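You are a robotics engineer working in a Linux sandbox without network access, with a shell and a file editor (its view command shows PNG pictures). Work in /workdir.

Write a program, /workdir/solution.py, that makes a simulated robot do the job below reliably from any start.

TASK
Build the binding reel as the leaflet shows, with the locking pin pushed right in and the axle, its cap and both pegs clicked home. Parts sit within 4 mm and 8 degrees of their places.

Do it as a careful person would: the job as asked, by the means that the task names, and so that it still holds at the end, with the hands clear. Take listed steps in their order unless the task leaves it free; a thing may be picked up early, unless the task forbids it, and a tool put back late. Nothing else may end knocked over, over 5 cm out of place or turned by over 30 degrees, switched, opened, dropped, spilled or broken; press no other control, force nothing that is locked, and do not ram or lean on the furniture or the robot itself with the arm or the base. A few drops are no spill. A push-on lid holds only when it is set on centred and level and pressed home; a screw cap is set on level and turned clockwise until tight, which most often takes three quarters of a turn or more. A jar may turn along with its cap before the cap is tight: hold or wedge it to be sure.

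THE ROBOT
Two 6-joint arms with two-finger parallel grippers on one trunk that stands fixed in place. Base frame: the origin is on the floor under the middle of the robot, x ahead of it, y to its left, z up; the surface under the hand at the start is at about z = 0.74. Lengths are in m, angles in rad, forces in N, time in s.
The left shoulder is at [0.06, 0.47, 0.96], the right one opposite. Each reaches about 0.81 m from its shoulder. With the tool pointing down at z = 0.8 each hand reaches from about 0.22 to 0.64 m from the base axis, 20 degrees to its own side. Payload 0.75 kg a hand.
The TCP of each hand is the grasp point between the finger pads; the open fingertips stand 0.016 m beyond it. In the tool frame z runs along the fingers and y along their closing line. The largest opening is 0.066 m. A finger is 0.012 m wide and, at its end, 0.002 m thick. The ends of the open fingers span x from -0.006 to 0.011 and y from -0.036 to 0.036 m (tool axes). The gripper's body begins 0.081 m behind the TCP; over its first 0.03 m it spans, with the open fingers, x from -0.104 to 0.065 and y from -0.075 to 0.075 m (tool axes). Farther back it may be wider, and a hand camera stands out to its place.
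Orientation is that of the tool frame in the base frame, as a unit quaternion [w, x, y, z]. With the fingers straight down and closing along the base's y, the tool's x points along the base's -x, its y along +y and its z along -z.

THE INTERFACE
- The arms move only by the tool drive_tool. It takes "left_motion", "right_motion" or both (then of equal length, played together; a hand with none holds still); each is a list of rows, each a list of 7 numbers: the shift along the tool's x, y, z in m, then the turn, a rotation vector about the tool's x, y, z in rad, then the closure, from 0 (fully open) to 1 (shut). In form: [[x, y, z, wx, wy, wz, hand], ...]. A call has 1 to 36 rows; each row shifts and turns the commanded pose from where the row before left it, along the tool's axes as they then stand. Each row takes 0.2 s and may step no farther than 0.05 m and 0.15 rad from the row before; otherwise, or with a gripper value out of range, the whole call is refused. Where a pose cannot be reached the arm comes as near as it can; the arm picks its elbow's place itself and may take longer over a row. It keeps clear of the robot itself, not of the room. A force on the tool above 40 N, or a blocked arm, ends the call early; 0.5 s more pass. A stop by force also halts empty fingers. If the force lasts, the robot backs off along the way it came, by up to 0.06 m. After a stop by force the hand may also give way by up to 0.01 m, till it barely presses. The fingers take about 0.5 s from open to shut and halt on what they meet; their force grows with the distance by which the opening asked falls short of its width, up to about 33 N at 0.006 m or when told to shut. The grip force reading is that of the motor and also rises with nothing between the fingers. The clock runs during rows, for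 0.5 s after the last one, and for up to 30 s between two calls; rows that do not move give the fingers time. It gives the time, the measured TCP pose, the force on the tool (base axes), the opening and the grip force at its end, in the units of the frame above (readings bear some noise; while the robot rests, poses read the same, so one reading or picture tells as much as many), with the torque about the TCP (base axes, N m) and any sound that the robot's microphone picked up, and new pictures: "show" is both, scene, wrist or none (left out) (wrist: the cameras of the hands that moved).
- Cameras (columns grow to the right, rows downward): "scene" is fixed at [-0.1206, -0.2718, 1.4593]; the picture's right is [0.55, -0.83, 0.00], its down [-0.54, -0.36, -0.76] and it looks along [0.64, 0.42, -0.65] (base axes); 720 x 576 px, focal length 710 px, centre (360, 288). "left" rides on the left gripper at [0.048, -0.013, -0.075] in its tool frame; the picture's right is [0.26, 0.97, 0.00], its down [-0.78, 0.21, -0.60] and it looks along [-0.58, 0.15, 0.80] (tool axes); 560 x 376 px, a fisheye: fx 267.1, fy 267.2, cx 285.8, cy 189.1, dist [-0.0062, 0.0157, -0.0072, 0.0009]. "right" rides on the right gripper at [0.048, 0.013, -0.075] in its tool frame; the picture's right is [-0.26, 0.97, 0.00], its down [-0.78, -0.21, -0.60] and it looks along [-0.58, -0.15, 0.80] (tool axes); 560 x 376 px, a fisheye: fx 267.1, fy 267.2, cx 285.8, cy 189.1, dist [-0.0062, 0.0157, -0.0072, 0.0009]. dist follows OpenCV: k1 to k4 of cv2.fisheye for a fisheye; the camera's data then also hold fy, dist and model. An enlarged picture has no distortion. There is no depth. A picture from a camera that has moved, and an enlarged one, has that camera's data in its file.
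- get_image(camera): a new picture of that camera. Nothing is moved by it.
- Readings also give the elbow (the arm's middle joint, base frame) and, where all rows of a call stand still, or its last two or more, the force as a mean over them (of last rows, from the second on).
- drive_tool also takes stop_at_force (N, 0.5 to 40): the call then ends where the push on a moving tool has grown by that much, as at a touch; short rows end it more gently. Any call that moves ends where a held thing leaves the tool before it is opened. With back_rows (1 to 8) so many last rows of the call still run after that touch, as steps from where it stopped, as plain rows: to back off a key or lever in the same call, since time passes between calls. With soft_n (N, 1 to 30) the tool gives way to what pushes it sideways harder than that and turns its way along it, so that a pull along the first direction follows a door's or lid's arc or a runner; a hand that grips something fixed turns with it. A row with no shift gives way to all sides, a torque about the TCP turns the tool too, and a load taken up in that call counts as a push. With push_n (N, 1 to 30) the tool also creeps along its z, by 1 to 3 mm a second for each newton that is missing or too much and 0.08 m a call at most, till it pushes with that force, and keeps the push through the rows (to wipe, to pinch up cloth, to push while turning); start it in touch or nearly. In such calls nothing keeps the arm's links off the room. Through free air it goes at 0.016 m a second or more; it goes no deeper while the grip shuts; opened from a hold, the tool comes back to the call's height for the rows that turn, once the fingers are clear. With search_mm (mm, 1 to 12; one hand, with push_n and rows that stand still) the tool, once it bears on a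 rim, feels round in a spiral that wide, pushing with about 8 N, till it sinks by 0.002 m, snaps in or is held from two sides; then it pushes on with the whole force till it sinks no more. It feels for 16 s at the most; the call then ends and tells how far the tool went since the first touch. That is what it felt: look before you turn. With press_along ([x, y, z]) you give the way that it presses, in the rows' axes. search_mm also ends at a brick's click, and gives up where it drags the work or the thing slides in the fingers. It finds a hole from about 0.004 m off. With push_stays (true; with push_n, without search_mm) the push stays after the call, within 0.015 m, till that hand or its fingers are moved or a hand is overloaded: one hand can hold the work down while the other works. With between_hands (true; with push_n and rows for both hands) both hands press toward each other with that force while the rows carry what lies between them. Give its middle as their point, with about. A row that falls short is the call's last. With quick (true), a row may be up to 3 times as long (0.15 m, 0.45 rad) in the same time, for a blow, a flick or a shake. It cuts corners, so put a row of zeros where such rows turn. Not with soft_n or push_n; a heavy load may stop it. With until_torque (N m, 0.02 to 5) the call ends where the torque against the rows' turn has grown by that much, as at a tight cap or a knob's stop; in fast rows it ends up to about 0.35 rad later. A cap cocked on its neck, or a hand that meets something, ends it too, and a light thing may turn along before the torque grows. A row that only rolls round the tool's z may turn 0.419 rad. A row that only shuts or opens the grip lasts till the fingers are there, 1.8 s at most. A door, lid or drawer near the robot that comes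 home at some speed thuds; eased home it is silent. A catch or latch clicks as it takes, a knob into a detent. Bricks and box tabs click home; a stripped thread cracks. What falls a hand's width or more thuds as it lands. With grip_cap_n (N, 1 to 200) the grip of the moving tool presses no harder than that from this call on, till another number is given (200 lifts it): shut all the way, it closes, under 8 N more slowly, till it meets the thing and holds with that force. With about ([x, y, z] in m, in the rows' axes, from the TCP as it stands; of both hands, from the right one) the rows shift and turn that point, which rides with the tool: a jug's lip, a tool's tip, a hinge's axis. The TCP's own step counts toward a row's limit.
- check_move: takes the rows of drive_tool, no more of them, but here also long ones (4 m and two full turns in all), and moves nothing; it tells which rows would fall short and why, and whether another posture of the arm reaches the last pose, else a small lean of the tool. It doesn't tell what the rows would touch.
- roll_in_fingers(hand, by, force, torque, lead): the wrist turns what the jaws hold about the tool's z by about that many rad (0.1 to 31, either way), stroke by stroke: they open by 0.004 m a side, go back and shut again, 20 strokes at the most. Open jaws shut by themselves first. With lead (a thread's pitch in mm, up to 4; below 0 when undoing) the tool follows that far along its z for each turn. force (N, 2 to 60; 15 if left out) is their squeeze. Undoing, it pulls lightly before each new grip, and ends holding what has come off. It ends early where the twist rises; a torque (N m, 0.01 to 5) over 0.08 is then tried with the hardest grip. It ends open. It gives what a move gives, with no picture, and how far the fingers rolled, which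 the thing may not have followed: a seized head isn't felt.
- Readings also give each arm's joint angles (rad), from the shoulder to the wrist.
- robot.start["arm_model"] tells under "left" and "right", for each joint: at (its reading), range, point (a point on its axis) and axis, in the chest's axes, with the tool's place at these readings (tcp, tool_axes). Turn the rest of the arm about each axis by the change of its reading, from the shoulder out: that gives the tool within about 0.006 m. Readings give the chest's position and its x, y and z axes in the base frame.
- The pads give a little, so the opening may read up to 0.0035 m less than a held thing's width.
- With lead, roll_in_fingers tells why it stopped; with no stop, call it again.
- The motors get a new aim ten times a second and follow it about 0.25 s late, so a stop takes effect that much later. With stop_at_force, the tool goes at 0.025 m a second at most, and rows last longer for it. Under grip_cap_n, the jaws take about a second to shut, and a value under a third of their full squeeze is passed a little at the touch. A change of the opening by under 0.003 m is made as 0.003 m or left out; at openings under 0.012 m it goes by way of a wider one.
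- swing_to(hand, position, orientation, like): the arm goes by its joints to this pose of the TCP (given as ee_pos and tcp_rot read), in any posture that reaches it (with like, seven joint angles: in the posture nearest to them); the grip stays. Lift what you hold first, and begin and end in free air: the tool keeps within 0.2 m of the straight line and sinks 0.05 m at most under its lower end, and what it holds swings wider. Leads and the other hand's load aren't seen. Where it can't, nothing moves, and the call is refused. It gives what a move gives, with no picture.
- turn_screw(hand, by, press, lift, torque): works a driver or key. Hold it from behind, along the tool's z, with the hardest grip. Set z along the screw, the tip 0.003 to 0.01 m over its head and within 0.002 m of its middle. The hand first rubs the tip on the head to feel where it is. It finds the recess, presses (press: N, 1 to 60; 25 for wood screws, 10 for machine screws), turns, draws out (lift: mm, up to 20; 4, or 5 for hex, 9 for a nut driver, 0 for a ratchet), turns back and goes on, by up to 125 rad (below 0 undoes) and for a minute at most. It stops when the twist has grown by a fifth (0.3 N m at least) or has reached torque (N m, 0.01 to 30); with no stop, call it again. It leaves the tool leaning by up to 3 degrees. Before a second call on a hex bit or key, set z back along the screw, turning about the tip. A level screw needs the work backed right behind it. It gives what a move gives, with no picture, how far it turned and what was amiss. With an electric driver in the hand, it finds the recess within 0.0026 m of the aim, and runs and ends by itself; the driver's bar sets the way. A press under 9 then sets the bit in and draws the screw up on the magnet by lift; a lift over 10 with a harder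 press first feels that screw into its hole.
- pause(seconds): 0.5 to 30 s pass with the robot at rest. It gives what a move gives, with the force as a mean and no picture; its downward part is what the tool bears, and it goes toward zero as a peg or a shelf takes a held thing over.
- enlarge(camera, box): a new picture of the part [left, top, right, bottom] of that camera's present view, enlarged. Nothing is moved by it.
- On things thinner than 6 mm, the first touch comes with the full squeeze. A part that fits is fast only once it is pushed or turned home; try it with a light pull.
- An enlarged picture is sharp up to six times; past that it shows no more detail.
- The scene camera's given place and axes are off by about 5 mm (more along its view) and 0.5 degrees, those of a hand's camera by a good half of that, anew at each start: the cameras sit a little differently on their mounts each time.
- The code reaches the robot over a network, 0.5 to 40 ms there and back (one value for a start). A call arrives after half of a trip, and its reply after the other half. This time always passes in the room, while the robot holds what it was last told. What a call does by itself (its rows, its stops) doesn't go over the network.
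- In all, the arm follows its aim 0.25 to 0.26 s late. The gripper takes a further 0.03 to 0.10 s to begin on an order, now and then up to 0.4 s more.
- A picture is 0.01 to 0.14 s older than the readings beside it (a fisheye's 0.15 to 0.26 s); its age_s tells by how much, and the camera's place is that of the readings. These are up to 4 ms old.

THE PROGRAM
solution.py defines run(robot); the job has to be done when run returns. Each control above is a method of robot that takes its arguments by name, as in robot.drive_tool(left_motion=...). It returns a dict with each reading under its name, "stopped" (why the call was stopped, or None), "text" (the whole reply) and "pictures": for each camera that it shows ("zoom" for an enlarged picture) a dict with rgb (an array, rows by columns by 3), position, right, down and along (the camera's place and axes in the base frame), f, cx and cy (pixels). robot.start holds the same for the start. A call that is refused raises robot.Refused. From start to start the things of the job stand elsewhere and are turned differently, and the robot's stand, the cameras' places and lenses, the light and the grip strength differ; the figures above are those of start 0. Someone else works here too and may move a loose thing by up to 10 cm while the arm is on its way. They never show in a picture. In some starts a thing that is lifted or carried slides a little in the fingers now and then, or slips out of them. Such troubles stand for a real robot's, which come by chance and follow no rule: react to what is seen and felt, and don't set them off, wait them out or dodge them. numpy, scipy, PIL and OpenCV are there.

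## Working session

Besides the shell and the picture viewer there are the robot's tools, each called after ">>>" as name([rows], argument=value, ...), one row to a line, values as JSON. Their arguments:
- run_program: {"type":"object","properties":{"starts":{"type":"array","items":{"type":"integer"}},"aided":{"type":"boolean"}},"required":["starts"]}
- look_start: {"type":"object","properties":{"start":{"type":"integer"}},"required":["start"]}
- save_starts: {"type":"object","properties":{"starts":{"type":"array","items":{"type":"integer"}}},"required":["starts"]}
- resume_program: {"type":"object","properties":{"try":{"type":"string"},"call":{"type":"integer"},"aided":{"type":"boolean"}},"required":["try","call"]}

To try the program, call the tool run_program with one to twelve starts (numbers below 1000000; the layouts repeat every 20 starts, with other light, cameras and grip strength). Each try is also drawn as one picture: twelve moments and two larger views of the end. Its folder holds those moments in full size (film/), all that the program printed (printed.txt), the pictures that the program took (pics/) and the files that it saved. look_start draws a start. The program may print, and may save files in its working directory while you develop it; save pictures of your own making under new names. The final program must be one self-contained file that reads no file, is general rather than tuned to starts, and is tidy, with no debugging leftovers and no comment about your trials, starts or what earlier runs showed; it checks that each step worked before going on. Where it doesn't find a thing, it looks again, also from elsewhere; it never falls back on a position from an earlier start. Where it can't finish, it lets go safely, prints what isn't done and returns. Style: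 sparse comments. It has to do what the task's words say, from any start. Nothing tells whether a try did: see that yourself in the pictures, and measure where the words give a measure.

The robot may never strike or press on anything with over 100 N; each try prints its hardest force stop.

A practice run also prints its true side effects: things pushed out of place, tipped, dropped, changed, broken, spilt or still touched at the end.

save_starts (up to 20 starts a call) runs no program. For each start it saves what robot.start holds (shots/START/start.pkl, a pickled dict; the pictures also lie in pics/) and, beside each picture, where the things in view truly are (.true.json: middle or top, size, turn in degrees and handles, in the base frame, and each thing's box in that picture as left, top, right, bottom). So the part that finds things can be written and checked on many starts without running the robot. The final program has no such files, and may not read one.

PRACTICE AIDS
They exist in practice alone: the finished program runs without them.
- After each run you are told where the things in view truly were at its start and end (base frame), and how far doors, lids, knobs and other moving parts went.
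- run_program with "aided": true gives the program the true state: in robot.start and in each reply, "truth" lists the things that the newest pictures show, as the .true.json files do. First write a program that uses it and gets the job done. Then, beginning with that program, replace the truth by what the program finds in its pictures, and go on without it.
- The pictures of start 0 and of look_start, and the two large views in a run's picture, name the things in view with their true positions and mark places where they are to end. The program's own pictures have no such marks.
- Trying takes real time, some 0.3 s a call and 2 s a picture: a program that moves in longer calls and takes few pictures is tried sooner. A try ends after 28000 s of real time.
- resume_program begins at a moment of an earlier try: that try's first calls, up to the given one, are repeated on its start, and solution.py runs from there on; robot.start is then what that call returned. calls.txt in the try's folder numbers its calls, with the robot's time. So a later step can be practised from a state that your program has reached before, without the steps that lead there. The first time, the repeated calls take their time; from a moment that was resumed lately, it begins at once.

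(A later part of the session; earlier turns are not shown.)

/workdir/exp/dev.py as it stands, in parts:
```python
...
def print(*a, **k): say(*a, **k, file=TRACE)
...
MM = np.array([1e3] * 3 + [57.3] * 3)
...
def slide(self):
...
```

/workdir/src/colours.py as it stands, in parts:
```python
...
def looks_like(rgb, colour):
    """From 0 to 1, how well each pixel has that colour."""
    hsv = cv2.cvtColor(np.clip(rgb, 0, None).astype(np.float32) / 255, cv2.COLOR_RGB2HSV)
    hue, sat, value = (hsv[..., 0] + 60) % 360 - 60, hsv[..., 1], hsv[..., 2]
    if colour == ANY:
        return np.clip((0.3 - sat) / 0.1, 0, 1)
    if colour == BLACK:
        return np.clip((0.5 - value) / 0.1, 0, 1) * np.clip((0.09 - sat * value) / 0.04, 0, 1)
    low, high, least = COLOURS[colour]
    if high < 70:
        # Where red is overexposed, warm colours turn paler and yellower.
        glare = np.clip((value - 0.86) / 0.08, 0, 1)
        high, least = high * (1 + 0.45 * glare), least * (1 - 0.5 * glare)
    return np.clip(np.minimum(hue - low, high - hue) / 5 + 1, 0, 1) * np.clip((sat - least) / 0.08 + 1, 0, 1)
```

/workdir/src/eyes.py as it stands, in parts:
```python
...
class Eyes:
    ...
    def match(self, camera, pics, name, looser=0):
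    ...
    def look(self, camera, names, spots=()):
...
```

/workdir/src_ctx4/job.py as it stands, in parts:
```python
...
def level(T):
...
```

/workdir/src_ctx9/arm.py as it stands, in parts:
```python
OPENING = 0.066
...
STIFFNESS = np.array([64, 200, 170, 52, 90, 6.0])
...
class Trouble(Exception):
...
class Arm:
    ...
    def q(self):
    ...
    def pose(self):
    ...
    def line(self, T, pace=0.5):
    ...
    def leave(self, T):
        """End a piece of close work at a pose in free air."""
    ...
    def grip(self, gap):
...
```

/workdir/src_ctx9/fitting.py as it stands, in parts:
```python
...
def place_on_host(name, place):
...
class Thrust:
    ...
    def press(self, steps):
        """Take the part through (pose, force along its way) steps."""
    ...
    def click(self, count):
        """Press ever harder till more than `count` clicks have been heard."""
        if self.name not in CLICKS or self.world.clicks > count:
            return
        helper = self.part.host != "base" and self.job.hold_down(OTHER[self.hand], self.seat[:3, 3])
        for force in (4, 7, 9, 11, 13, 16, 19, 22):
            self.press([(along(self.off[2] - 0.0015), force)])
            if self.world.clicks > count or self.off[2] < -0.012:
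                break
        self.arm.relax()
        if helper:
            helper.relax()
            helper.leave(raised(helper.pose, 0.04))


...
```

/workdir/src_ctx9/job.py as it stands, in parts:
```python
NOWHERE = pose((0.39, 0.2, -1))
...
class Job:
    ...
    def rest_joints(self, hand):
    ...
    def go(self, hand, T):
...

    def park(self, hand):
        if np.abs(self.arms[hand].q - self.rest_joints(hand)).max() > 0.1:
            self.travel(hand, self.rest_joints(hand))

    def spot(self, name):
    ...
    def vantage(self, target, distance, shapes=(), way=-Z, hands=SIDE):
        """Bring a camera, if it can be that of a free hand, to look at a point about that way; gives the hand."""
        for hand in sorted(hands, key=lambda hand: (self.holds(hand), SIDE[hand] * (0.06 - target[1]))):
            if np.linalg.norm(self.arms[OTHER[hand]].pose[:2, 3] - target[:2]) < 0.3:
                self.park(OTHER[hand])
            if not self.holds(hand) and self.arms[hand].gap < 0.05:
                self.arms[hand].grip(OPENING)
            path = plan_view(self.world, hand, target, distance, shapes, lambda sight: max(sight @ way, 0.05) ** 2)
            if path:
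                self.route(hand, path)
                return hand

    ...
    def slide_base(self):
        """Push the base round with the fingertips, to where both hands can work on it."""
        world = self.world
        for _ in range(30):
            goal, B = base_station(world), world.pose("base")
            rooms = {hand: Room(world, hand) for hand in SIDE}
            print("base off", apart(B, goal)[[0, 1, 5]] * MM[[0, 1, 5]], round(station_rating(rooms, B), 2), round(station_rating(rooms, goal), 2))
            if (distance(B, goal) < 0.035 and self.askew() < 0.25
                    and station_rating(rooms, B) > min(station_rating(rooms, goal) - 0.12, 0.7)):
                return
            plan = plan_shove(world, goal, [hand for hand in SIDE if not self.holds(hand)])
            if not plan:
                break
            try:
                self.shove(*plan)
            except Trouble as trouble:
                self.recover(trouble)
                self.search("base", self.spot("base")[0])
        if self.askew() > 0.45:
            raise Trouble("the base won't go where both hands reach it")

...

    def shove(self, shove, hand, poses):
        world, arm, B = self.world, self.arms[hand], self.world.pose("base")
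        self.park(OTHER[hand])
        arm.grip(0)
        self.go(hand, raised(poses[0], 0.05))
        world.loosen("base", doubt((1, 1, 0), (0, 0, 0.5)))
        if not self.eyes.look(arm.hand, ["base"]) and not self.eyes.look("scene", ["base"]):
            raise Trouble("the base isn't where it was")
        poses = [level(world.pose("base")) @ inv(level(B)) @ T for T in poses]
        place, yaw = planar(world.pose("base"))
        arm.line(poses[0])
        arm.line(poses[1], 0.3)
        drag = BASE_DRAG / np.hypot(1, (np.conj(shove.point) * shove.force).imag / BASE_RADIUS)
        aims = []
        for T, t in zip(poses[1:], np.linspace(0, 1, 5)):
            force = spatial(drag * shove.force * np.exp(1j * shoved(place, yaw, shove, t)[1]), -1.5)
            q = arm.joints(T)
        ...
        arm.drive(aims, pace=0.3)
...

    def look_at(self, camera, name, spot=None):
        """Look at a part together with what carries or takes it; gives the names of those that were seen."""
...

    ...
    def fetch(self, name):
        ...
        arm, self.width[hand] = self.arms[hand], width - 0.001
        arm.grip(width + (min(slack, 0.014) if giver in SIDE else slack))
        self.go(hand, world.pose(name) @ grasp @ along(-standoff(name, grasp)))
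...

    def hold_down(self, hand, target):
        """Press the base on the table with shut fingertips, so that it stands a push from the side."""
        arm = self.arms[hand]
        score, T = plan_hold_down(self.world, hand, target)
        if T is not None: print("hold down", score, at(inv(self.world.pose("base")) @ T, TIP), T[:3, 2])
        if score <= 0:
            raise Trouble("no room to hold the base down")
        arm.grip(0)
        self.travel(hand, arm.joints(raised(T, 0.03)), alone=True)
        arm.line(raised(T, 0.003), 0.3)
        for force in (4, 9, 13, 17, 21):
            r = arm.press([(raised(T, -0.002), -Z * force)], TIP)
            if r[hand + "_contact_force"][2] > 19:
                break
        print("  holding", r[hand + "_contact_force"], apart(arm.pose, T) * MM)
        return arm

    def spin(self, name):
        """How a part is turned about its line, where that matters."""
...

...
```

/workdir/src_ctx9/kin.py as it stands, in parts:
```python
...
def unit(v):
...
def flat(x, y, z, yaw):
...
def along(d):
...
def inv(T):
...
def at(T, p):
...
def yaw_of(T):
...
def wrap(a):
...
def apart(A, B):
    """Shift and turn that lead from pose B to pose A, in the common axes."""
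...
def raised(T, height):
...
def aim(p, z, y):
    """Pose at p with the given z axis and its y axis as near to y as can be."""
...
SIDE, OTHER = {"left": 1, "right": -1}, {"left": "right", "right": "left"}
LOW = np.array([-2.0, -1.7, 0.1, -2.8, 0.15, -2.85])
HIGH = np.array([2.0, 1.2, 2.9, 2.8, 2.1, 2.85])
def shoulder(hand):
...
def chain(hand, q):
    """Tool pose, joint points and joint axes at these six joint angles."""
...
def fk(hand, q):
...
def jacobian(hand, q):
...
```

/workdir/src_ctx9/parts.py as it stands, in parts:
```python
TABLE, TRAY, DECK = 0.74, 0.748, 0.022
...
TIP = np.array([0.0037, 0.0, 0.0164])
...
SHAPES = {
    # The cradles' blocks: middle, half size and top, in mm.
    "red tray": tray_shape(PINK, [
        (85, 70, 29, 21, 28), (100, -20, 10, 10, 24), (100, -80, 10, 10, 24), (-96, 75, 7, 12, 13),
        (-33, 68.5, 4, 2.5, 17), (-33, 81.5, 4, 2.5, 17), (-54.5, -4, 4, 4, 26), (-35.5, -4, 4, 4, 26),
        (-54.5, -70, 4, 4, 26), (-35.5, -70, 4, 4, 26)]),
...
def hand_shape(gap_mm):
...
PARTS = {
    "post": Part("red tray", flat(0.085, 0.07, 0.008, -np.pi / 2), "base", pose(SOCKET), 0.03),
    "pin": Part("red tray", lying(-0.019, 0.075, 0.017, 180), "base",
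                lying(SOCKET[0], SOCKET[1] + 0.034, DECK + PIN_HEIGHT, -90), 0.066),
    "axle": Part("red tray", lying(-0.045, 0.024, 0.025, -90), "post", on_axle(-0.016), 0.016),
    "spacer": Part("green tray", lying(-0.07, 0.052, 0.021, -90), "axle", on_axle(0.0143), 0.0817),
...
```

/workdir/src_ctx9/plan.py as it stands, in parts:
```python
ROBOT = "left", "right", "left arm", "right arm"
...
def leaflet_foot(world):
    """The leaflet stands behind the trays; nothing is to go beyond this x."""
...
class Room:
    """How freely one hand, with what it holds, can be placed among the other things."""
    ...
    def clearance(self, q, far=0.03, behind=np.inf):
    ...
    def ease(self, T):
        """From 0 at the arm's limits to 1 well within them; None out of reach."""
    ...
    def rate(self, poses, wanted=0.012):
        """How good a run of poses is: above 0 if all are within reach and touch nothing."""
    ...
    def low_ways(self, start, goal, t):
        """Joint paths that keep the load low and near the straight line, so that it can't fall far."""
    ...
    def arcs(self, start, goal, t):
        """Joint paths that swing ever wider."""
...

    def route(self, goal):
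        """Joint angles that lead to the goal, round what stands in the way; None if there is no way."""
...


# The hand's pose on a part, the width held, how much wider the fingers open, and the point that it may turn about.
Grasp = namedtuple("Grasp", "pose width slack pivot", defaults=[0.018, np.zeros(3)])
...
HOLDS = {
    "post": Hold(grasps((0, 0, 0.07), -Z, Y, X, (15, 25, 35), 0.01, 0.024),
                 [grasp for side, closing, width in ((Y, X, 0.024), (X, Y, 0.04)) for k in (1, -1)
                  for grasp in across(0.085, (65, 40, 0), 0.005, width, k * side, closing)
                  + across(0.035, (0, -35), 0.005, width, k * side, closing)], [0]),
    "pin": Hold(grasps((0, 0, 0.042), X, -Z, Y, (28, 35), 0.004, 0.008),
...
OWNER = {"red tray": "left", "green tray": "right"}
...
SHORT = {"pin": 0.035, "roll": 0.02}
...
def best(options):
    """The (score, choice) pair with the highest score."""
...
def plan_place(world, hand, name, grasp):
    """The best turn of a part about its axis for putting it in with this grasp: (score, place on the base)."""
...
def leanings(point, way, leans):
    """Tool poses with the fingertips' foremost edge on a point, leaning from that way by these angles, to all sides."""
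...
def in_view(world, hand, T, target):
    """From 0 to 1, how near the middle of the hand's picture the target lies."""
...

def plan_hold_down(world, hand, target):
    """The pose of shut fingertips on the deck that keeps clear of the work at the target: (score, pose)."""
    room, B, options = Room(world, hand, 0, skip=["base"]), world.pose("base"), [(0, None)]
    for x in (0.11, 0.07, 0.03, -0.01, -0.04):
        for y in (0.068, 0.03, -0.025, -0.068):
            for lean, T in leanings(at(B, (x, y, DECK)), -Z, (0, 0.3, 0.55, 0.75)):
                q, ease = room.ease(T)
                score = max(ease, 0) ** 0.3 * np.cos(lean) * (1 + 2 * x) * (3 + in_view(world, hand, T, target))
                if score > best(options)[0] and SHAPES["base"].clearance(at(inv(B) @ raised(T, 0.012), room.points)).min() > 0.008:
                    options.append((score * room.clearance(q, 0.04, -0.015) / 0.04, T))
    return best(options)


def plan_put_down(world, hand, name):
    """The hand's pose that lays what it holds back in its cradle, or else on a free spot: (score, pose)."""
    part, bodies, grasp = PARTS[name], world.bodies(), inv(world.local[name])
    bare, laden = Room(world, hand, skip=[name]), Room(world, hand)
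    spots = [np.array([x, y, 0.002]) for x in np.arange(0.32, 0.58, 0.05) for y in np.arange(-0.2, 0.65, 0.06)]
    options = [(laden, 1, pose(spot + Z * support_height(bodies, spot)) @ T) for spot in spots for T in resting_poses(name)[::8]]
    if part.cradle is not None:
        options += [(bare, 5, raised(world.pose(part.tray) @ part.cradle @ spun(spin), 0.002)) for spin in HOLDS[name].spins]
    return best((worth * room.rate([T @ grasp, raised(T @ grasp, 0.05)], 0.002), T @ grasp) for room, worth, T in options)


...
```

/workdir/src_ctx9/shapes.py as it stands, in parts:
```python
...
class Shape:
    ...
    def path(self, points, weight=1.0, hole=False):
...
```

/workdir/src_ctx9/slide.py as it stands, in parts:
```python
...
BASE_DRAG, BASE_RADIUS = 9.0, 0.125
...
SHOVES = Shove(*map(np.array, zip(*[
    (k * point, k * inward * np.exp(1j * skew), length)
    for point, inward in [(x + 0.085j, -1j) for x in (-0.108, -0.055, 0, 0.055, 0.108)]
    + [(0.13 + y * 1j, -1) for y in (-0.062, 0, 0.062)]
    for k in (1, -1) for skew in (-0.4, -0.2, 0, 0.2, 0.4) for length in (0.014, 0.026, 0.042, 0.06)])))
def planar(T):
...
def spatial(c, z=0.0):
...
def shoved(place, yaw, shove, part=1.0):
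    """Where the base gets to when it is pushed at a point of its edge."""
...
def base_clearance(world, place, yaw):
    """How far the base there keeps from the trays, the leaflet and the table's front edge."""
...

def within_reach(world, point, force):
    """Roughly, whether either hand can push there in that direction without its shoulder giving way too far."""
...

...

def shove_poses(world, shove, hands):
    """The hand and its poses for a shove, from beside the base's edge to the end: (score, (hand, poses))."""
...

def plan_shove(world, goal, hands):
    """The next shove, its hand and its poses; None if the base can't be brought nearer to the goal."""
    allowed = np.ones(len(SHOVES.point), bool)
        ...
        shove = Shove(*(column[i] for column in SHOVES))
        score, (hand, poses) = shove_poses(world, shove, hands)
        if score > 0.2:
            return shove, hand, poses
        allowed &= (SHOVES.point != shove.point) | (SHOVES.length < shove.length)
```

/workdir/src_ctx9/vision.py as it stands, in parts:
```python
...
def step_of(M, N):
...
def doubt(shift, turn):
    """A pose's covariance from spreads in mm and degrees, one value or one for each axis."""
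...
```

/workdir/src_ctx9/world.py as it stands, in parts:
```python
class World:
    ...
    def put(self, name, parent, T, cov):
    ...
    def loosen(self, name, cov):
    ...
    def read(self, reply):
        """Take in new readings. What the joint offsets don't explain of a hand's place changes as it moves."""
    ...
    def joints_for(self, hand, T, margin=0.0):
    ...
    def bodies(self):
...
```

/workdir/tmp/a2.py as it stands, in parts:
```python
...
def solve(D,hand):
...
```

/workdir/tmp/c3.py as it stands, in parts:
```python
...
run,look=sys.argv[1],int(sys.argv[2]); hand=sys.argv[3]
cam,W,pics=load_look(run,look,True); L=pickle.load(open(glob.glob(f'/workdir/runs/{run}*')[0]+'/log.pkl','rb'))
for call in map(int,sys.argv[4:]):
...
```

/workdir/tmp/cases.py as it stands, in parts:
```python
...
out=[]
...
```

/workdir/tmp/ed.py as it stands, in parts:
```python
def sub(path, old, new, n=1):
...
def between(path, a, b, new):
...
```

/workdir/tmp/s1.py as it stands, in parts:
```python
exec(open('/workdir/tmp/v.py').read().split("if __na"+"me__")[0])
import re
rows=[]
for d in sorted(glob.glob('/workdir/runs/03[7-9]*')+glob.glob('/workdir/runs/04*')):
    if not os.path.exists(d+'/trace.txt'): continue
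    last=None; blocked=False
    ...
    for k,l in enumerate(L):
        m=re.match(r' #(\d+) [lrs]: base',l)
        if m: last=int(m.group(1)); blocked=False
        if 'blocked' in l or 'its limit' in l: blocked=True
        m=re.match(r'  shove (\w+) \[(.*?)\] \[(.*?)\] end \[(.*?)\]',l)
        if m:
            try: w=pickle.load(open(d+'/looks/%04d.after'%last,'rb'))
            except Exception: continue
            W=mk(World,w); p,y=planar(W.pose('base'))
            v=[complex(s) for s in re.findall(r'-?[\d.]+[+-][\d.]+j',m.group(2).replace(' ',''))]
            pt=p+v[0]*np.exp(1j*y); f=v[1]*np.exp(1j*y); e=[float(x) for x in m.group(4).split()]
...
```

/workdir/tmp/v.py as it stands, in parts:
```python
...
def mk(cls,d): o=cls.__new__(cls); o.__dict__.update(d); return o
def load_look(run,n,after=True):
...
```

```bash
cd /workdir; cat > tmp/s2.py <<'EOF'
exec(open('/workdir/tmp/v.py').read().split("if __na"+"me__")[0])
import re
rows=[]
for d in sorted(glob.glob('/workdir/runs/04*')):
    if not os.path.exists(d+'/log.pkl'): continue
    last=None; blocked=False; LOG={l[0]:l for l in pickle.load(open(d+'/log.pkl','rb'))}
    L=open(d+'/trace.txt').read().split('\n')
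    for k,l in enumerate(L):
        m=re.match(r' #(\d+) [lrs]: base',l)
        if m: last=int(m.group(1)); blocked=False
        if 'blocked' in l or 'its limit' in l: blocked=True
        m=re.match(r'  shove (\w+) \[(.*?)\] \[(.*?)\] end \[(.*?)\] (.*)',l)
        if m:
            try: w=pickle.load(open(d+'/looks/%04d.after'%last,'rb'))
            except Exception: continue
            W=mk(World,w); p,y=planar(W.pose('base')); h=m.group(1)
            v=[complex(s) for s in re.findall(r'-?[\d.]+[+-][\d.]+j',m.group(2).replace(' ',''))]
            pt=p+v[0]*np.exp(1j*y); f=v[1]*np.exp(1j*y); e=[float(x) for x in m.group(4).split()]
            arm=pt-complex(*shoulder(h)[:2]); rm=abs(arm*(np.conj(arm)*f).imag)
            if last+2 not in LOG or 't' not in LOG[last+2][3]: continue
            W.read(LOG[last+2][3]); J=jacobian(h,W.q[h]+W.offsets[h]); J[:3]+=np.cross(J[3:].T,W.pose(h)[:3,:3]@TIP).T
            C=J[:3]@np.diag(1/STIFFNESS)@J[:3].T; F=np.linalg.solve(C,spatial(f))/1000
            if rm<.2: rows.append((round(F[2]/(F@spatial(f)),2),round(F@spatial(f),2),round(rm,2),round(abs(arm),2),round((np.conj(unit([arm.real,arm.imag])@(1,1j))*f).real,1),v[2].real,'BLOCKED'*blocked,e[2],m.group(5),d[-9:]))
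for r in sorted(rows)[:30]+sorted(rows)[-6:]: print(*r)
EOF
python3 tmp/s2.py
```

```text
-0.99 0.85 0.05 0.37 0.9 0.06  2.65 [-10.4, 5.3, 3.9] 0_start41
-0.97 1.03 0.01 0.29 1.0 0.06  2.32 [-3.5, -0.2, 0.7] _start109
-0.96 1.06 0.03 0.35 1.0 0.06  2.66 [-2.9, -0.3, 1.0] 0_start44
-0.96 1.64 0.04 0.39 1.0 0.06 BLOCKED 4.83 [1.1, 0.3, 0.0] 1_start61
-0.95 1.28 0.02 0.35 1.0 0.06 BLOCKED 0.29 [2.4, -0.2, -0.2] 0_start52
-0.93 1.7 0.06 0.42 0.9 0.06  5.78 [-12.8, 6.9, 8.5] 1_start61
-0.89 0.97 0.01 0.22 1.0 0.06  0.35 [-8.6, 4.7, 2.8] _start110
-0.88 0.52 0.18 0.45 0.4 0.06  -4.29 [-4.3, 11.8, 3.0] 0_start47
-0.88 1.09 0.12 0.46 0.8 0.03  1.89 [-2.3, 9.3, 4.1] _start111
-0.86 0.68 0.18 0.48 0.6 0.06  -4.55 [-4.1, 8.8, 1.3] 0_start55
-0.86 0.69 0.18 0.48 0.6 0.06  -3.71 [-3.6, 11.6, 2.5] 0_start44
-0.86 1.29 0.01 0.4 1.0 0.06  4.05 [-4.5, 0.3, 2.0] _start104
-0.84 0.72 0.19 0.5 0.6 0.06  -1.45 [-10.1, 0.7, 2.8] 0_start41
-0.84 0.78 0.1 0.34 0.5 0.06  -3.74 [-4.6, 10.1, 1.1] _start110
-0.84 1.17 0.0 0.23 1.0 0.06  0.78 [-6.7, 3.4, 1.6] 1_start70
-0.83 0.48 0.17 0.43 0.4 0.06  -1.68 [-2.5, 8.4, 1.5] 0_start57
-0.83 0.61 0.13 0.38 0.4 0.03  -1.93 [-3.2, 8.2, 1.1] 1_start70
-0.83 0.85 0.18 0.5 0.7 0.04  -3.26 [-3.8, 7.8, 0.8] 1_start75
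-0.83 0.96 0.06 0.36 0.9 0.06  -1.34 [-6.0, 7.2, 1.7] _start109
-0.82 1.42 0.02 0.39 1.0 0.06  4.73 [-8.7, 8.8, 6.3] _start101
-0.81 1.06 0.06 0.4 0.9 0.06  2.96 [-5.5, 6.6, 2.3] 0_start52
-0.79 1.39 0.03 0.27 0.9 0.06  2.96 [-9.5, 2.3, 6.6] _start111
-0.78 0.9 0.2 0.54 0.7 0.04  -0.12 [-10.8, -0.3, 2.6] 1_start61
-0.77 1.19 0.04 0.44 1.0 0.06  1.62 [-4.5, 2.3, 2.8] _start104
-0.76 1.12 0.05 0.39 1.0 0.04  1.37 [-8.9, 9.1, 6.9] _start105
-0.76 1.3 0.05 0.46 1.0 0.01  0.32 [-8.9, 5.2, 2.3] _start107
-0.75 1.5 0.0 0.49 1.0 0.01  1.74 [-8.0, 5.0, 1.6] 0_start47
-0.74 0.69 0.11 0.33 0.3 0.06  -3.19 [-1.6, 15.6, 2.6] 0_start50
-0.74 1.01 0.11 0.48 0.9 0.01  -1.72 [-9.4, 6.3, 0.9] 0_start47
-0.74 1.52 0.08 0.52 1.0 0.04  1.83 [-9.8, 3.8, 1.9] _start105
0.77 0.9 0.09 0.46 -0.9 0.06  -0.62 [4.7, 5.5, 0.4] 1_start66
0.77 0.9 0.09 0.46 -0.9 0.06  0.34 [5.3, 6.7, 1.2] 0_start46
0.77 0.9 0.1 0.47 -0.9 0.06  1.08 [4.0, 7.4, 2.7] 1_start61
0.8 0.75 0.2 0.53 -0.7 0.06  -3.42 [5.8, 9.4, 0.4] _start105
0.8 0.93 0.15 0.5 -0.8 0.01  0.34 [14.1, 2.2, 0.5] 0_start49
0.86 0.57 0.16 0.47 -0.7 0.06  -0.48 [4.2, 5.4, -1.2] 0_start56
```

```bash
cd /workdir; cp src_ctx9/eyes.py src/eyes.py; cat > tmp/e.py <<'EOF'
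from ed import *
P='/workdir/src/plan.py'; J='/workdir/src/job.py'; S='/workdir/src/slide.py'; F='/workdir/src/fitting.py'
between(P,'    def route(self, goal):','# The hand\'s pose on a part','''    def passable(self, path, first, last):
        """Whether a joint path keeps clear of things, the more so the farther it is from ends with these clearances."""
        true = path[1:-1] + self.world.offsets[self.hand]
        if (true < LOW).any() or (true > HIGH).any():
            return False
        steps = np.diff([np.r_[fk(self.hand, q)[:3, 3], 0.08 * q] for q in path], axis=0)
        gone = np.r_[0, np.cumsum(np.linalg.norm(steps, axis=1))]
        return all(self.clearance(np.array([np.interp(s, gone, joint) for joint in path.T]))
                   >= min(0.7 * first + 0.15 * s, 0.7 * last + 0.15 * (gone[-1] - s), 0.025)
                   for s in np.random.default_rng(0).permutation(np.arange(0.01, gone[-1], 0.02)))

    def route(self, goal):
        """Joint angles that lead to the goal, round what stands in the way; None if there is no way."""
        start, t = self.world.q[self.hand], np.linspace(0, 1, 21)[1:, None]
        first, last = self.clearance(start), self.clearance(goal)
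        paths = itertools.chain(self.low_ways(start, goal, t), self.arcs(start, goal, t)) if last > -0.002 else ()
        return next((list(path) for path in paths if self.passable(np.vstack([start, path]), first, last)), None)


''')
between(P,'def plan_hold_down','def plan_put_down','''def plan_hold_down(world, hand, target):
    """A pose of shut fingertips on the deck that keeps clear of the work at the target, and the way to just before it."""
    room, B, options = Room(world, hand, 0, skip=["base"]), world.pose("base"), []
    for x in (0.11, 0.07, 0.03, -0.01, -0.04):
        for y in (0.068, 0.03, -0.025, -0.068):
            for lean, T in leanings(at(B, (x, y, DECK)), -Z, (0, 0.3, 0.55, 0.75)):
                score = max(room.ease(T)[1], 0) ** 0.3 * np.cos(lean) * (1 + 2 * x) * (3 + in_view(world, hand, T, target))
                options.append((score, T))
    chosen = 0, None, None
    for score, T in sorted(options, key=lambda pair: -pair[0]):
        if score <= chosen[0]:
            break
        q, before = world.joints_for(hand, T), world.joints_for(hand, T @ along(-0.035))
        if before is not None and SHAPES["base"].clearance(at(inv(B) @ raised(T, 0.012), room.points)).min() > 0.008:
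            free = min(room.clearance(q, 0.04, -0.015), room.clearance(before, 0.04))
            if free > 0.008 and score * free / 0.04 > 1.1 * chosen[0] and (path := Room(world, hand, 0).route(before)):
                chosen = score * free / 0.04, T, path
    return chosen[1:]


''')
between(J,'    def hold_down(self','    def spin(self','''    def hold_down(self, hand, target):
        """Press the base on the table with shut fingertips, so that it stands a push from the side."""
        arm = self.arms[hand]
        arm.grip(0)
        T, path = plan_hold_down(self.world, hand, target)
        if not path:
            raise Trouble("no room to hold the base down")
        print("hold down", at(inv(self.world.pose("base")) @ T, TIP), T[:3, 2])
        self.route(hand, path)
        arm.line(raised(T, 0.003), 0.3)
        for force in (4, 9, 13, 17, 21):
            r = arm.press([(raised(T, -0.002), -Z * force)], TIP)
            if r[hand + "_contact_force"][2] > 19:
                break
        print("  holding", r[hand + "_contact_force"], apart(arm.pose, T) * MM)
        return arm

''')
sub(F,'''            helper.leave(raised(helper.pose, 0.04))
''','''            helper.leave(helper.haven)
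            self.job.park(helper.hand, alone=True)
''')
sub(J,'''    def park(self, hand):
        if np.abs(self.arms[hand].q - self.rest_joints(hand)).max() > 0.1:
            self.travel(hand, self.rest_joints(hand))
''','''    def park(self, hand, alone=False):
        if np.abs(self.arms[hand].q - self.rest_joints(hand)).max() > 0.1:
            self.travel(hand, self.rest_joints(hand), alone)

    def open(self, hand, gap):
        """Set the opening of empty fingers, where there is room for it."""
        arm = self.arms[hand]
        if gap > arm.gap + 0.004 and Room(self.world, hand, gap).clearance(arm.q) < 0.01:
            self.park(hand)
        arm.grip(gap)
''')
sub(J,'''                self.arms[hand].grip(OPENING)
            path = plan_view''','''                self.open(hand, OPENING)
            path = plan_view''')
sub(J,'arm.grip(width + (min(slack, 0.014) if giver in SIDE else slack))','self.open(hand, width + (min(slack, 0.014) if giver in SIDE else slack))')

between(S,'def within_reach','def shove_poses','''def strain(hand, point, force):
    """Roughly, how far a shoulder gives way when its hand pushes there in that direction; from 1 on it is of no use."""
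    arm = point - complex(*shoulder(hand)[:2])
    near = np.min([abs(arm - 0.216 * force * lean) for lean in (0.3, 0.3 + 0.5j, 0.3 - 0.5j, 0.5j, -0.5j)], 0)
    return abs(arm * (np.conj(arm) * force).imag) / 0.42 + (near > 0.57)


def first_shove(world, goal, allowed, depth=14, beam=300):
    """The number of the shove that begins the best way toward the goal, by a beam search; None if none is worth it."""
    def left(place, yaw):
        turn = np.maximum(abs(yaw - heading) - 0.07, 0)
        return np.maximum(abs(place - target) - 0.012, 0) / (0.012 + 0.06 * np.minimum(turn, 0.3)) + turn / 0.05

    def effort(place, yaw):
        point, force = place + SHOVES.point * np.exp(1j * yaw), SHOVES.force * np.exp(1j * yaw)
        return np.minimum(*(strain(hand, point, force) for hand in SIDE)) + ((point - 0.03 * force).real > leaflet)

    place, yaw = map(np.atleast_1d, planar(world.pose("base")))
    (target, heading), leaflet = planar(goal), leaflet_foot(world) - 0.01
    heading, first, spent, visited = yaw[0] + wrap(heading - yaw[0]), None, np.zeros(1), []
    least, chosen = min(0.014, base_clearance(world, place, yaw)[0] - 0.002), (left(place, yaw)[0], None)
    for step in range(1, depth):
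        if chosen[0] <= spent.min() + 0.4:
            break
        ends = [shoved(place[:, None], yaw[:, None], SHOVES, part) for part in (0, 0.5, 1)]
        hard = np.maximum(effort(*ends[0]), effort(*ends[2]))
        fine = np.all([hard < 1] + [base_clearance(world, *end) > least for end in ends[1:]], 0)
        row, column = np.nonzero(fine & (allowed | (step > 1)))
        place, yaw, first = ends[2][0][row, column], ends[2][1][row, column], column if step == 1 else first[row]
        spent = spent[row] + 0.4 + 1.5 * hard[row, column] ** 4
        cells = np.round([place.real / 0.01, place.imag / 0.01, yaw / 0.05]).T @ (1, 1e3, 1e6)
        order = np.argsort(left(place, yaw) + spent)
        order = order[np.sort(np.unique(cells[order], return_index=True)[1])]
        order = order[~np.isin(cells[order], visited)][:beam]
        if not len(order):
            break
        place, yaw, first, spent, visited = place[order], yaw[order], first[order], spent[order], np.r_[visited, cells[order]]
        chosen = min(chosen, (left(place, yaw)[0] + spent[0], first[0]), key=lambda pair: pair[0])
    return chosen[1]


''')
between(S,'def shove_poses','def plan_shove','''def track(place, yaw, shove, part):
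    """The point that is pushed and the direction of the push, after that part of a shove."""
    place, yaw = shoved(place, yaw, shove, part)
    return place + np.exp(1j * yaw) * shove.point, np.exp(1j * yaw) * shove.force


def shove_pose(world, shove, hands):
    """The hand for a shove, and its pose as it meets the base: (score, (hand, pose))."""
    points, forces = track(*planar(world.pose("base")), shove, np.array([0, 0.5, 1]))
    ahead, options = spatial(forces[1]), []
    side, shifts = np.cross(Z, ahead), [spatial(-0.012 * forces[0], z) for z in (0, 0.05)] + [*spatial(points[1:] - points[0])]
    for hand in hands:
        room, firm = Room(world, hand, 0, skip=("base", *ROBOT)), 1 - 0.6 * min(strain(hand, points, forces).max(), 1) ** 2
        for lean, sway, k in itertools.product((0.4, 0.2, 0.0), (-0.7, -0.35, 0, 0.35, 0.7), (1, -1)):
            tips = spatial(points[0], TABLE + 0.011) - ahead * (0.009 - 0.01 * lean)
            T = aim(tips, lean * ahead + sway * side - Z, k * side) @ pose(-TIP)
            score = room.rate([pose(shift) @ T for shift in shifts], 0.005)
            options.append((score * firm * (1 + lean - 0.3 * abs(sway)), (hand, T)))
    return best(options)


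''')
sub(S,'''"""The next shove, its hand and its poses;''','''"""The next shove, its hand and its pose;''')
sub(S,'''        score, (hand, poses) = shove_poses(world, shove, hands)
        if score > 0.2:
            return shove, hand, poses''','''        score, (hand, T) = shove_pose(world, shove, hands)
        if score > 0.13:
            return shove, hand, T''')
between(J,'    def shove(self','    def look_at','''    def shove(self, shove, hand, T):
        world, arm, B = self.world, self.arms[hand], self.world.pose("base")
        self.park(OTHER[hand])
        arm.grip(0)
        self.go(hand, pose(spatial(-0.012 * track(*planar(B), shove, 0)[1], 0.05)) @ T)
        world.loosen("base", doubt((1, 1, 0), (0, 0, 0.5)))
        if not self.eyes.look(hand, ["base"]) and not self.eyes.look("scene", ["base"]):
            raise Trouble("the base isn't where it was")
        T, (place, yaw) = level(world.pose("base")) @ inv(level(B)) @ T, planar(world.pose("base"))
        begin, ahead = track(place, yaw, shove, 0)
        arm.line(pose(spatial(-0.012 * ahead)) @ T)
        arm.line(T, 0.3)
        drag, part = BASE_DRAG / np.hypot(1, (np.conj(shove.point) * shove.force).imag / BASE_RADIUS), 0
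        for _ in range(10):
            wanted = min(part + 0.012 / shove.length, 1)
            point, ahead = track(place, yaw, shove, wanted)
            goal = pose(spatial(point - begin)) @ T
            stopped = arm.press([(goal, spatial(drag * ahead))], TIP, 0.2)["stopped"]
            lag = (at(goal, TIP) - at(arm.pose, TIP)) @ spatial(ahead)
            travel = (np.conj(ahead) * (track(place, yaw, shove, wanted + 1e-3)[0] - point)).real * 1e3
            part, drag = wanted - lag / travel, drag + np.clip(lag / 0.006, -1, 2)
            print("    step", round(wanted, 2), "lag", round(lag * 1000, 1), "z", round((at(arm.pose, TIP)[2] - TABLE) * 1000), "drag", round(drag, 1), self.robot.last[hand + "_contact_force"])
            if stopped or drag > 16 or (1 - part) * travel < 0.004:
                break
        print("  shove", hand, np.round(shove, 3), T[:3, 2], "part", round(part, 2), "strain", round(strain(hand, point, ahead), 2))
        place, yaw = shoved(place, yaw, shove, max(part, 0))
        world.put("base", None, flat(place.real, place.imag, TABLE, yaw), doubt((7, 7, 0.3), (0.1, 0.1, 4)))
        arm.line(pose(spatial(-0.01 * ahead)) @ arm.pose)
        arm.leave(raised(arm.pose, 0.06))
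        if "base" not in self.eyes.look(hand, ["base", *OWNER]) and not self.eyes.look("scene", ["base"]):
            raise Trouble("the base didn't slide as expected")
        print("  miss", step_of(flat(place.real, place.imag, TABLE, yaw), world.pose("base"))[[0, 1, 5]] * MM[[0, 1, 5]], "of", np.degrees(wrap(yaw - yaw_of(B))).round())

''')
sub(J,'for _ in range(30):\n            goal','for _ in range(40):\n            goal')
sub('/workdir/src/colours.py','high * (1 + 0.45 * glare), least * (1 - 0.5 * glare)','high * (1 + 0.9 * glare), least * (1 - 0.55 * glare)')
EOF
cd tmp && python3 e.py && cd .. && ./build.sh exp/dev.py && sed -i "s/out.append(f'{h\[0\]}{\"\*\"\*k}{np.degrees(wrap(y-yaw_of(B))):.0f}')/out.append(f'{h[0]}{np.degrees(wrap(y-yaw_of(B))):.0f}({strain(h,*track(*planar(B),sh,.5))*10:.0f})')/" tmp/p2.py && (python3 tmp/p2.py 0 1 2 3 4 5 6 7 8 9 > tmp/o1.txt 2>&1 & python3 tmp/p2.py 10 11 12 13 14 15 16 17 18 19 > tmp/o2.txt 2>&1; wait; cat tmp/o1.txt tmp/o2.txt)
```

```text
0 162: l-31(8) l-25(3) l-18(2) l-23(0) l-1(6) l-6(4) l-4(4) l4(5) l-7(2) l-2(8) r-23(9) l-24(6) STOP [9.44 0.59 3.23] 0.56/0.68 (38s)
1 -147: l17(3) l21(2) r2(5) l10(4) r1(0) l7(3) l10(3) r25(4) l32(3) l31(3) r-7(5) STOP [10.6  -6.23  3.41] 0.52/0.87 (42s)
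2 -4: l18(3) l-7(4) r-7(6) [ 4.17 12.21 -0.36] 0.80/0.87 (2s)
3 -70: l13(4) l28(3) l30(3) [9.12 0.13 0.9 ] 0.61/0.67 (4s)
4 128: l-28(2) l-20(6) l-25(0) l-20(2) l-15(4) l-8(6) l-10(4) [1.33 5.41 3.27] 0.49/0.60 (7s)
5 -129: r4(2) l25(5) r6(4) r32(8) l35(4) l28(4) r-5(6) [ 3.24  0.5  -3.83] 0.60/0.69 (6s)
6 -55: l32(3) l19(3) [ 0.37 12.02 -3.94] 0.79/0.86 (1s)
7 76: l-9(4) l3(7) l-12(8) l-3(4) l-7(4) r-31(10) l-3(5) l-16(5) [ 9.   -2.12 -2.76] 0.61/0.73 (20s)
8 -32: l26(3) r2(2) [ -1.33 -13.79  -3.06] 0.88/0.89 (1s)
9 93: l-30(1) l-22(3) l-31(0) l-6(3) l-8(4) [-7.65 -4.51 -2.54] 0.55/0.48 (7s)
10 120: l-18(0) l-23(4) l-31(0) l-28(1) l-17(4) l-4(3) [-6.42 -0.52 -1.49] 0.63/0.64 (6s)
11 108: l-27(4) l-27(1) l-21(1) l-17(4) l-5(4) l-13(4) [11.09  0.16 -0.25] 0.67/0.69 (6s)
12 85: l-20(1) l0(5) l-10(4) l8(5) l-15(2) l-18(2) l-13(1) l-14(6) STOP [5.39 2.68 1.87] -1.00/0.10 (23s)
13 -76: l19(3) l31(2) l28(2) [-1.01 -2.58  1.52] 0.33/0.35 (2s)
14 170: l-23(2) l-14(6) l-34(7) l-5(0) l-17(2) l-28(1) l-28(1) l-8(4) l-11(4) [ 9.89 10.34  2.58] 0.76/0.82 (21s)
15 30: l-28(1) l9(4) l-11(3) [ 5.73 -0.32  0.27] 0.58/0.61 (3s)
16 -41: l15(5) l28(4) r-3(5) [ 4.4  -5.33 -1.56] 0.92/0.89 (2s)
17 -22: l26(3) l-7(3) [10.35 -3.4  -2.93] 0.63/0.70 (1s)
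18 33: r-19(7) l-17(4) [ 3.48 12.01 -2.34] 0.82/0.89 (1s)
19 77: l-28(3) l-14(3) l-14(0) l-24(4) [-1.87 -0.72 -4.01] 0.81/0.88 (4s)
```

```bash
cd /workdir; cat tmp/c4.py; grep -n "roll\|plain disc\|proud" runs/044_start110/trace.txt | sed -n '/fetch plain/,$p' | cut -c1-200 | tail -32; grep -h "^place roll\|^place crank\|^place cap\|^place spacer\|^place plain" runs/044*/trace.txt | cut -c1-40 | sort | awk '{printf "%s %s %s; ", $2,$3,$4}'
```

```text
exec(open('/workdir/tmp/v.py').read().split("if __na"+"me__")[0])
cam,W,pics=load_look('044_start110',488,True); name='roll'
print(W.pose('base')[:3,3],np.degrees(yaw_of(W.pose('base'))),base_station(W)[:3,3],np.degrees(yaw_of(base_station(W))),W.offsets)
C=Choices(W,name)
for h in SIDE:
    for i,g in enumerate(C.grasps[:2]):
        print(h,i,'access',C.access(h,turned(name,g),W.pose(name))[0],'worth',C.worth(h,i,0),C.worth(h,i))
        room=Room(W,h,g.width+.008,skip=(name,*ROBOT)); part=PARTS[name]
        for spin in ANY_SPIN:
            Ts=[W.pose('base')@part.place@spun(spin)@along(d)@g.pose for d in (.02,part.stroke+.02)]; e=[room.ease(T) for T in Ts]
            if min(x[1] for x in e)>-1: print('   ',round(np.degrees(spin)),[round(float(x[1]),2) for x in e],[round(float(room.clearance(x[0],.02))*1000) for x in e],e[0][0])
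209:fetch plain disc from green tray left 0.81 [ 0.5  -0.02 -0.87]
210: #443 l: green tray 0.47/0.27/176 1.7mm 0.3d; green tray 0.48/0.27/176 1.7mm 0.3d; green tray 0.56/0.40/207 3.2mm 0.3d; plain disc 0.63/0.32/496 1.2mm 0.1d; plain disc 0.64/0.30/499 1.3mm 0.1d
213: #451 l: plain disc 0.73/0.44/581 1.1mm 1.0d
215:place plain disc 0.85 [ 0.03 -0.32 -0.95]
216: #457 l: post 0.76/0.24/146 1.5mm 0.5d; axle 0.83/0.52/179 0.5mm 0.4d; plain disc 0.66/0.53/535 0.7mm 0.3d
217: #461 s: post 0.81/0.65/350 0.7mm 0.4d; axle 0.96/0.96/97 0.3mm 0.2d; plain disc 0.86/0.75/601 0.9mm 0.7d
218: #464 l: post 0.71/0.20/157 0.5mm 0.2d; axle 0.87/0.45/188 0.4mm 0.2d; plain disc 0.61/0.33/507 0.3mm 0.2d; plain disc 0.61/0.34/507 0.3mm 0.2d
223: #471 l: post 0.84/0.47/182 0.6mm 0.1d; axle 0.90/0.50/153 0.3mm 0.2d; plain disc 0.60/0.13/484 0.4mm 0.0d; plain disc 0.60/0.13/484 0.4mm 0.0d
233: #485 l: post 0.83/0.66/179 8.5mm 4.3d; axle 0.88/0.78/215 2.3mm 3.3d; plain disc 0.67/0.57/518 0.4mm 0.1d
234: #488 s: post 0.62/0.19/136 3.2mm 1.5d; post 0.66/0.22/142 3.0mm 2.2d; axle 0.76/0.56/177 0.7mm 0.3d; plain disc 0.87/0.74/655 1.1mm 0.5d
235:  proud -0.36216598541000816 [ 0.49  0.28 -0.36  0.1   0.21  0.  ] False
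236:  TRUE plain disc age 0 [ 1.86  1.12 -1.  ] tilt 91 base [0.339, 0.201, 0.766] -177.0
237:== plain disc call 488 t 870.0 real 1658 cpu 223
238:Trying again: the roll lies where the fingers can't take it.
239:Trying again: the roll lies where the fingers can't take it.
240:  TRUE roll age 0 [-89.78 220.17 -76.  ] tilt 90 base [0.339, 0.201, 0.766] -177.0
241:== roll call 493 t 880.2 real 1674 cpu 229
242:Giving up: the roll lies where the fingers can't take it. Not in place: roll, crank disc, cap, first peg, second peg, bar.
cap 0.13 [; cap 0.27 [; cap 0.28 [; cap 0.29 [; cap 0.3 [; cap 0.3 [; cap 0.33 [; cap 0.34 [; cap 0.35 [; cap 0.43 [; crank disc 0.28; crank disc 0.29; crank disc 0.37; crank disc 0.38; crank disc 0.39; crank disc 0.39; crank disc 0.42; crank disc 0.42; crank disc 0.46; crank disc 0.47; plain disc 0.61; plain disc 0.65; plain disc 0.66; plain disc 0.68; plain disc 0.76; plain disc 0.78; plain disc 0.79; plain disc 0.81; plain disc 0.82; plain disc 0.85; plain disc 0.85; roll 0.22 [; roll 0.22 [; roll 0.26 [-0.05; roll 0.27 [; roll 0.29 [; roll 0.32 [; roll 0.32 [; roll 0.33 [; roll 0.39 [; roll 0.42 [; spacer 0.15 [; spacer 0.36 [; spacer 0.37 [; spacer 0.38 [; spacer 0.39 [; spacer 0.4 [; spacer 0.41 [; spacer 0.41 [; spacer 0.43 [; spacer 0.49 [; spacer 0.5 [; spacer 0.54 [; 
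```

```bash
cd /workdir; cat > tmp/c5.py <<'EOF'
exec(open('/workdir/tmp/v.py').read().split("if __na"+"me__")[0])
def why(W,h,T,gap,skip):
    P=at(T,hand_shape(2*round(gap*500)).skin); out=[]
    for n,(s,N) in W.bodies().items():
        if n in skip: continue
        c=s.clearance(at(inv(N),P),.03); i=c.argmin()
        if c[i]<.012: out.append(f'{n} {c[i]*1000:.1f} at {(at(inv(T),P[i])*1000).round()}')
    return out
cam,W,pics=load_look('044_start110',488,True)
for name in ('spacer','roll','crank disc','cap'):
  part=PARTS[name]; h='right'
  for n in PARTS:
    if n==name: break
    W.parent[n]=PARTS[n].host; W.local[n]=place_on_host(n,PARTS[n].place) if n not in ('post','axle','pin') else W.local[n]
  for n in list(PARTS)[list(PARTS).index(name):]: W.parent[n]=None; W.local[n]=NOWHERE
  for i,g in enumerate(HOLDS[name].grasps):
    s,place=plan_place(W,h,name,g)
    T=W.pose('base')@place@along(SHORT.get(name,0))@g.pose
    print(name,i,round(s,2),T[:3,2],why(W,h,T,g.width+.008,(name,*ROBOT)),[round(float(Room(W,h).ease(W.pose('base')@place@along(d)@g.pose)[1]),2) for d in (SHORT.get(name,0),part.stroke+.02)])
EOF
python3 tmp/c5.py; python3 tmp/c4.py | head -30
```

```text
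spacer 0 -0.01 [-0.06  0.98 -0.17] ['post -0.7 at [14. 20. -2.]', 'axle 9.0 at [-1. 18.  9.]'] [0.14, 0.55]
spacer 1 0.09 [-0.06  0.86 -0.5 ] ['post 1.1 at [ -8. -20.  -2.]', 'axle 8.3 at [  4. -18.   9.]'] [0.15, 0.66]
spacer 2 0.18 [ 0.3   0.62 -0.72] ['post 2.6 at [ 11. -18.   9.]', 'axle 7.5 at [ 8. 18. 16.]'] [0.24, 0.64]
spacer 3 0.16 [ 0.3   0.62 -0.72] ['post 2.7 at [-1. 18. 16.]', 'axle 7.5 at [ -1. -18.  16.]'] [0.2, 0.65]
spacer 4 -0.02 [ 0.61  0.53 -0.59] ['post 2.5 at [  8. -18.  16.]', 'axle 7.4 at [ 8. 18. 16.]'] [0.29, 0.6]
spacer 5 0.2 [ 0.61  0.53 -0.59] ['post 2.5 at [-1. 18. 16.]', 'axle 7.4 at [ -1. -18.  16.]'] [0.3, 0.63]
roll 0 -0.01 [-0.06  0.98  0.17] ['plain disc -2.9 at [ -1. -32.  -7.]'] [0.13, 0.18]
roll 1 -0.01 [-0.06  1.   -0.  ] ['green tray -3.7 at [-114.  -28. -152.]', 'plain disc -3.1 at [13. 32. -7.]'] [0.32, 0.49]
crank disc 0 0.3 [-0.05  0.76 -0.64] ['roll 2.5 at [ 8. -9. 16.]'] [0.75, 0.83]
crank disc 1 0.31 [-0.05  0.76 -0.64] ['roll 2.5 at [-1.  9. 16.]'] [0.77, 0.8]
cap 0 -0.01 [-0.06  0.94 -0.34] ['roll -2.5 at [ 18.  22. -15.]', 'crank disc -3.1 at [13. 30. -7.]'] [0.38, 0.67]
cap 1 -0.01 [-0.06  1.   -0.  ] ['roll -2.8 at [-11.  21. -11.]', 'crank disc -3.7 at [ -5. -33. -15.]'] [0.26, 0.37]
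cap 2 -0.01 [ 0.31  0.49 -0.81] ['axle 11.4 at [ 8. 19. 16.]', 'roll 6.7 at [  8. -19.  16.]', 'crank disc -1.3 at [  8. -19.  16.]'] [0.29, 0.51]
cap 3 -0.01 [ 0.31  0.49 -0.81] ['axle 11.4 at [ -1. -19.  16.]', 'roll 6.5 at [-11.  21. -11.]', 'crank disc -1.5 at [-14.  22. -21.]'] [0.25, 0.48]
cap 4 -0.02 [ 0.62  0.42 -0.66] ['axle 11.2 at [ 8. 19. 16.]', 'roll 6.6 at [  8. -19.  16.]', 'crank disc -1.4 at [  8. -19.  16.]'] [0.35, 0.46]
cap 5 -0.01 [ 0.62  0.42 -0.66] ['axle 11.2 at [ -1. -19.  16.]', 'roll 6.6 at [-1. 19. 16.]', 'crank disc -1.4 at [-1. 19. 16.]'] [0.37, 0.48]
[0.34 0.21 0.74] -176.29867362041097 [0.32 0.2  0.74] -179.0 {'left': array([ 0.01,  0.  , -0.  , -0.06,  0.05, -0.  ]), 'right': array([-0.03, -0.01,  0.01,  0.09,  0.02, -0.01])}
left 0 access 0.6743626732871344 worth -0.011512521524090526 0
    -50 [0.15, 0.23] [-3, 20] [ 1.    0.85  1.04 -0.35  1.98  2.61]
    -40 [0.45, 0.22] [-3, 20] [ 0.97  0.71  1.2  -0.28  1.8   2.63]
    -30 [0.47, 0.24] [-3, 20] [ 0.93  0.57  1.36 -0.21  1.61  2.62]
    -20 [0.53, 0.31] [-3, 20] [ 0.89  0.45  1.52 -0.13  1.42  2.59]
    -10 [0.66, 0.43] [-3, 20] [ 0.84  0.33  1.66 -0.05  1.24  2.52]
    0 [0.87, 0.62] [-3, 20] [0.77 0.23 1.81 0.06 1.05 2.42]
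    10 [1.0, 0.93] [-3, 20] [0.7  0.15 1.94 0.22 0.88 2.26]
    20 [1.0, 1.0] [-3, 20] [0.61 0.09 2.06 0.44 0.74 2.02]
    30 [1.0, 0.94] [-3, 20] [0.52 0.07 2.17 0.76 0.66 1.67]
    40 [1.0, 0.92] [-3, 20] [0.42 0.08 2.27 1.11 0.66 1.27]
    50 [1.0, 0.75] [-3, 20] [0.33 0.13 2.34 1.42 0.75 0.9 ]
    60 [1.0, 0.64] [-3, 20] [0.26 0.23 2.39 1.64 0.91 0.61]
    70 [0.99, 0.59] [-2, 20] [0.2  0.36 2.41 1.77 1.1  0.39]
    80 [1.0, 0.62] [-2, 20] [0.16 0.51 2.4  1.83 1.3  0.23]
    90 [1.0, 0.72] [-3, -3] [0.15 0.68 2.36 1.87 1.5  0.1 ]
    100 [0.71, 0.6] [-35, -35] [0.17 0.84 2.29 1.89 1.7  0.02]
    110 [0.33, 0.21] [-61, -61] [ 0.21  0.99  2.19  1.91  1.89 -0.04]
left 1 access 0.6776547769146907 worth -0.012972428929344509 0
    -50 [0.12, 0.23] [-3, 20] [ 1.    0.88  1.   -0.35  1.99 -0.53]
    -40 [0.49, 0.58] [-3, 20] [ 0.97  0.74  1.17 -0.27  1.81 -0.51]
    -30 [0.86, 0.94] [-3, 20] [ 0.94  0.6   1.33 -0.2   1.63 -0.52]
    -20 [1.0, 1.0] [-3, 20] [ 0.9   0.47  1.48 -0.13  1.44 -0.55]
    -10 [1.0, 1.0] [-3, 20] [ 0.85  0.36  1.63 -0.04  1.25 -0.61]
    0 [1.0, 1.0] [-3, 20] [ 0.78  0.25  1.77  0.06  1.07 -0.71]
    10 [1.0, 1.0] [-3, 20] [ 0.71  0.17  1.91  0.21  0.9  -0.87]
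    20 [1.0, 1.0] [-3, 20] [ 0.63  0.11  2.03  0.43  0.76 -1.1 ]
    30 [1.0, 0.97] [-3, 20] [ 0.54  0.07  2.15  0.73  0.67 -1.43]
    40 [1.0, 0.95] [-3, 20] [ 0.44  0.08  2.25  1.08  0.67 -1.82]
```

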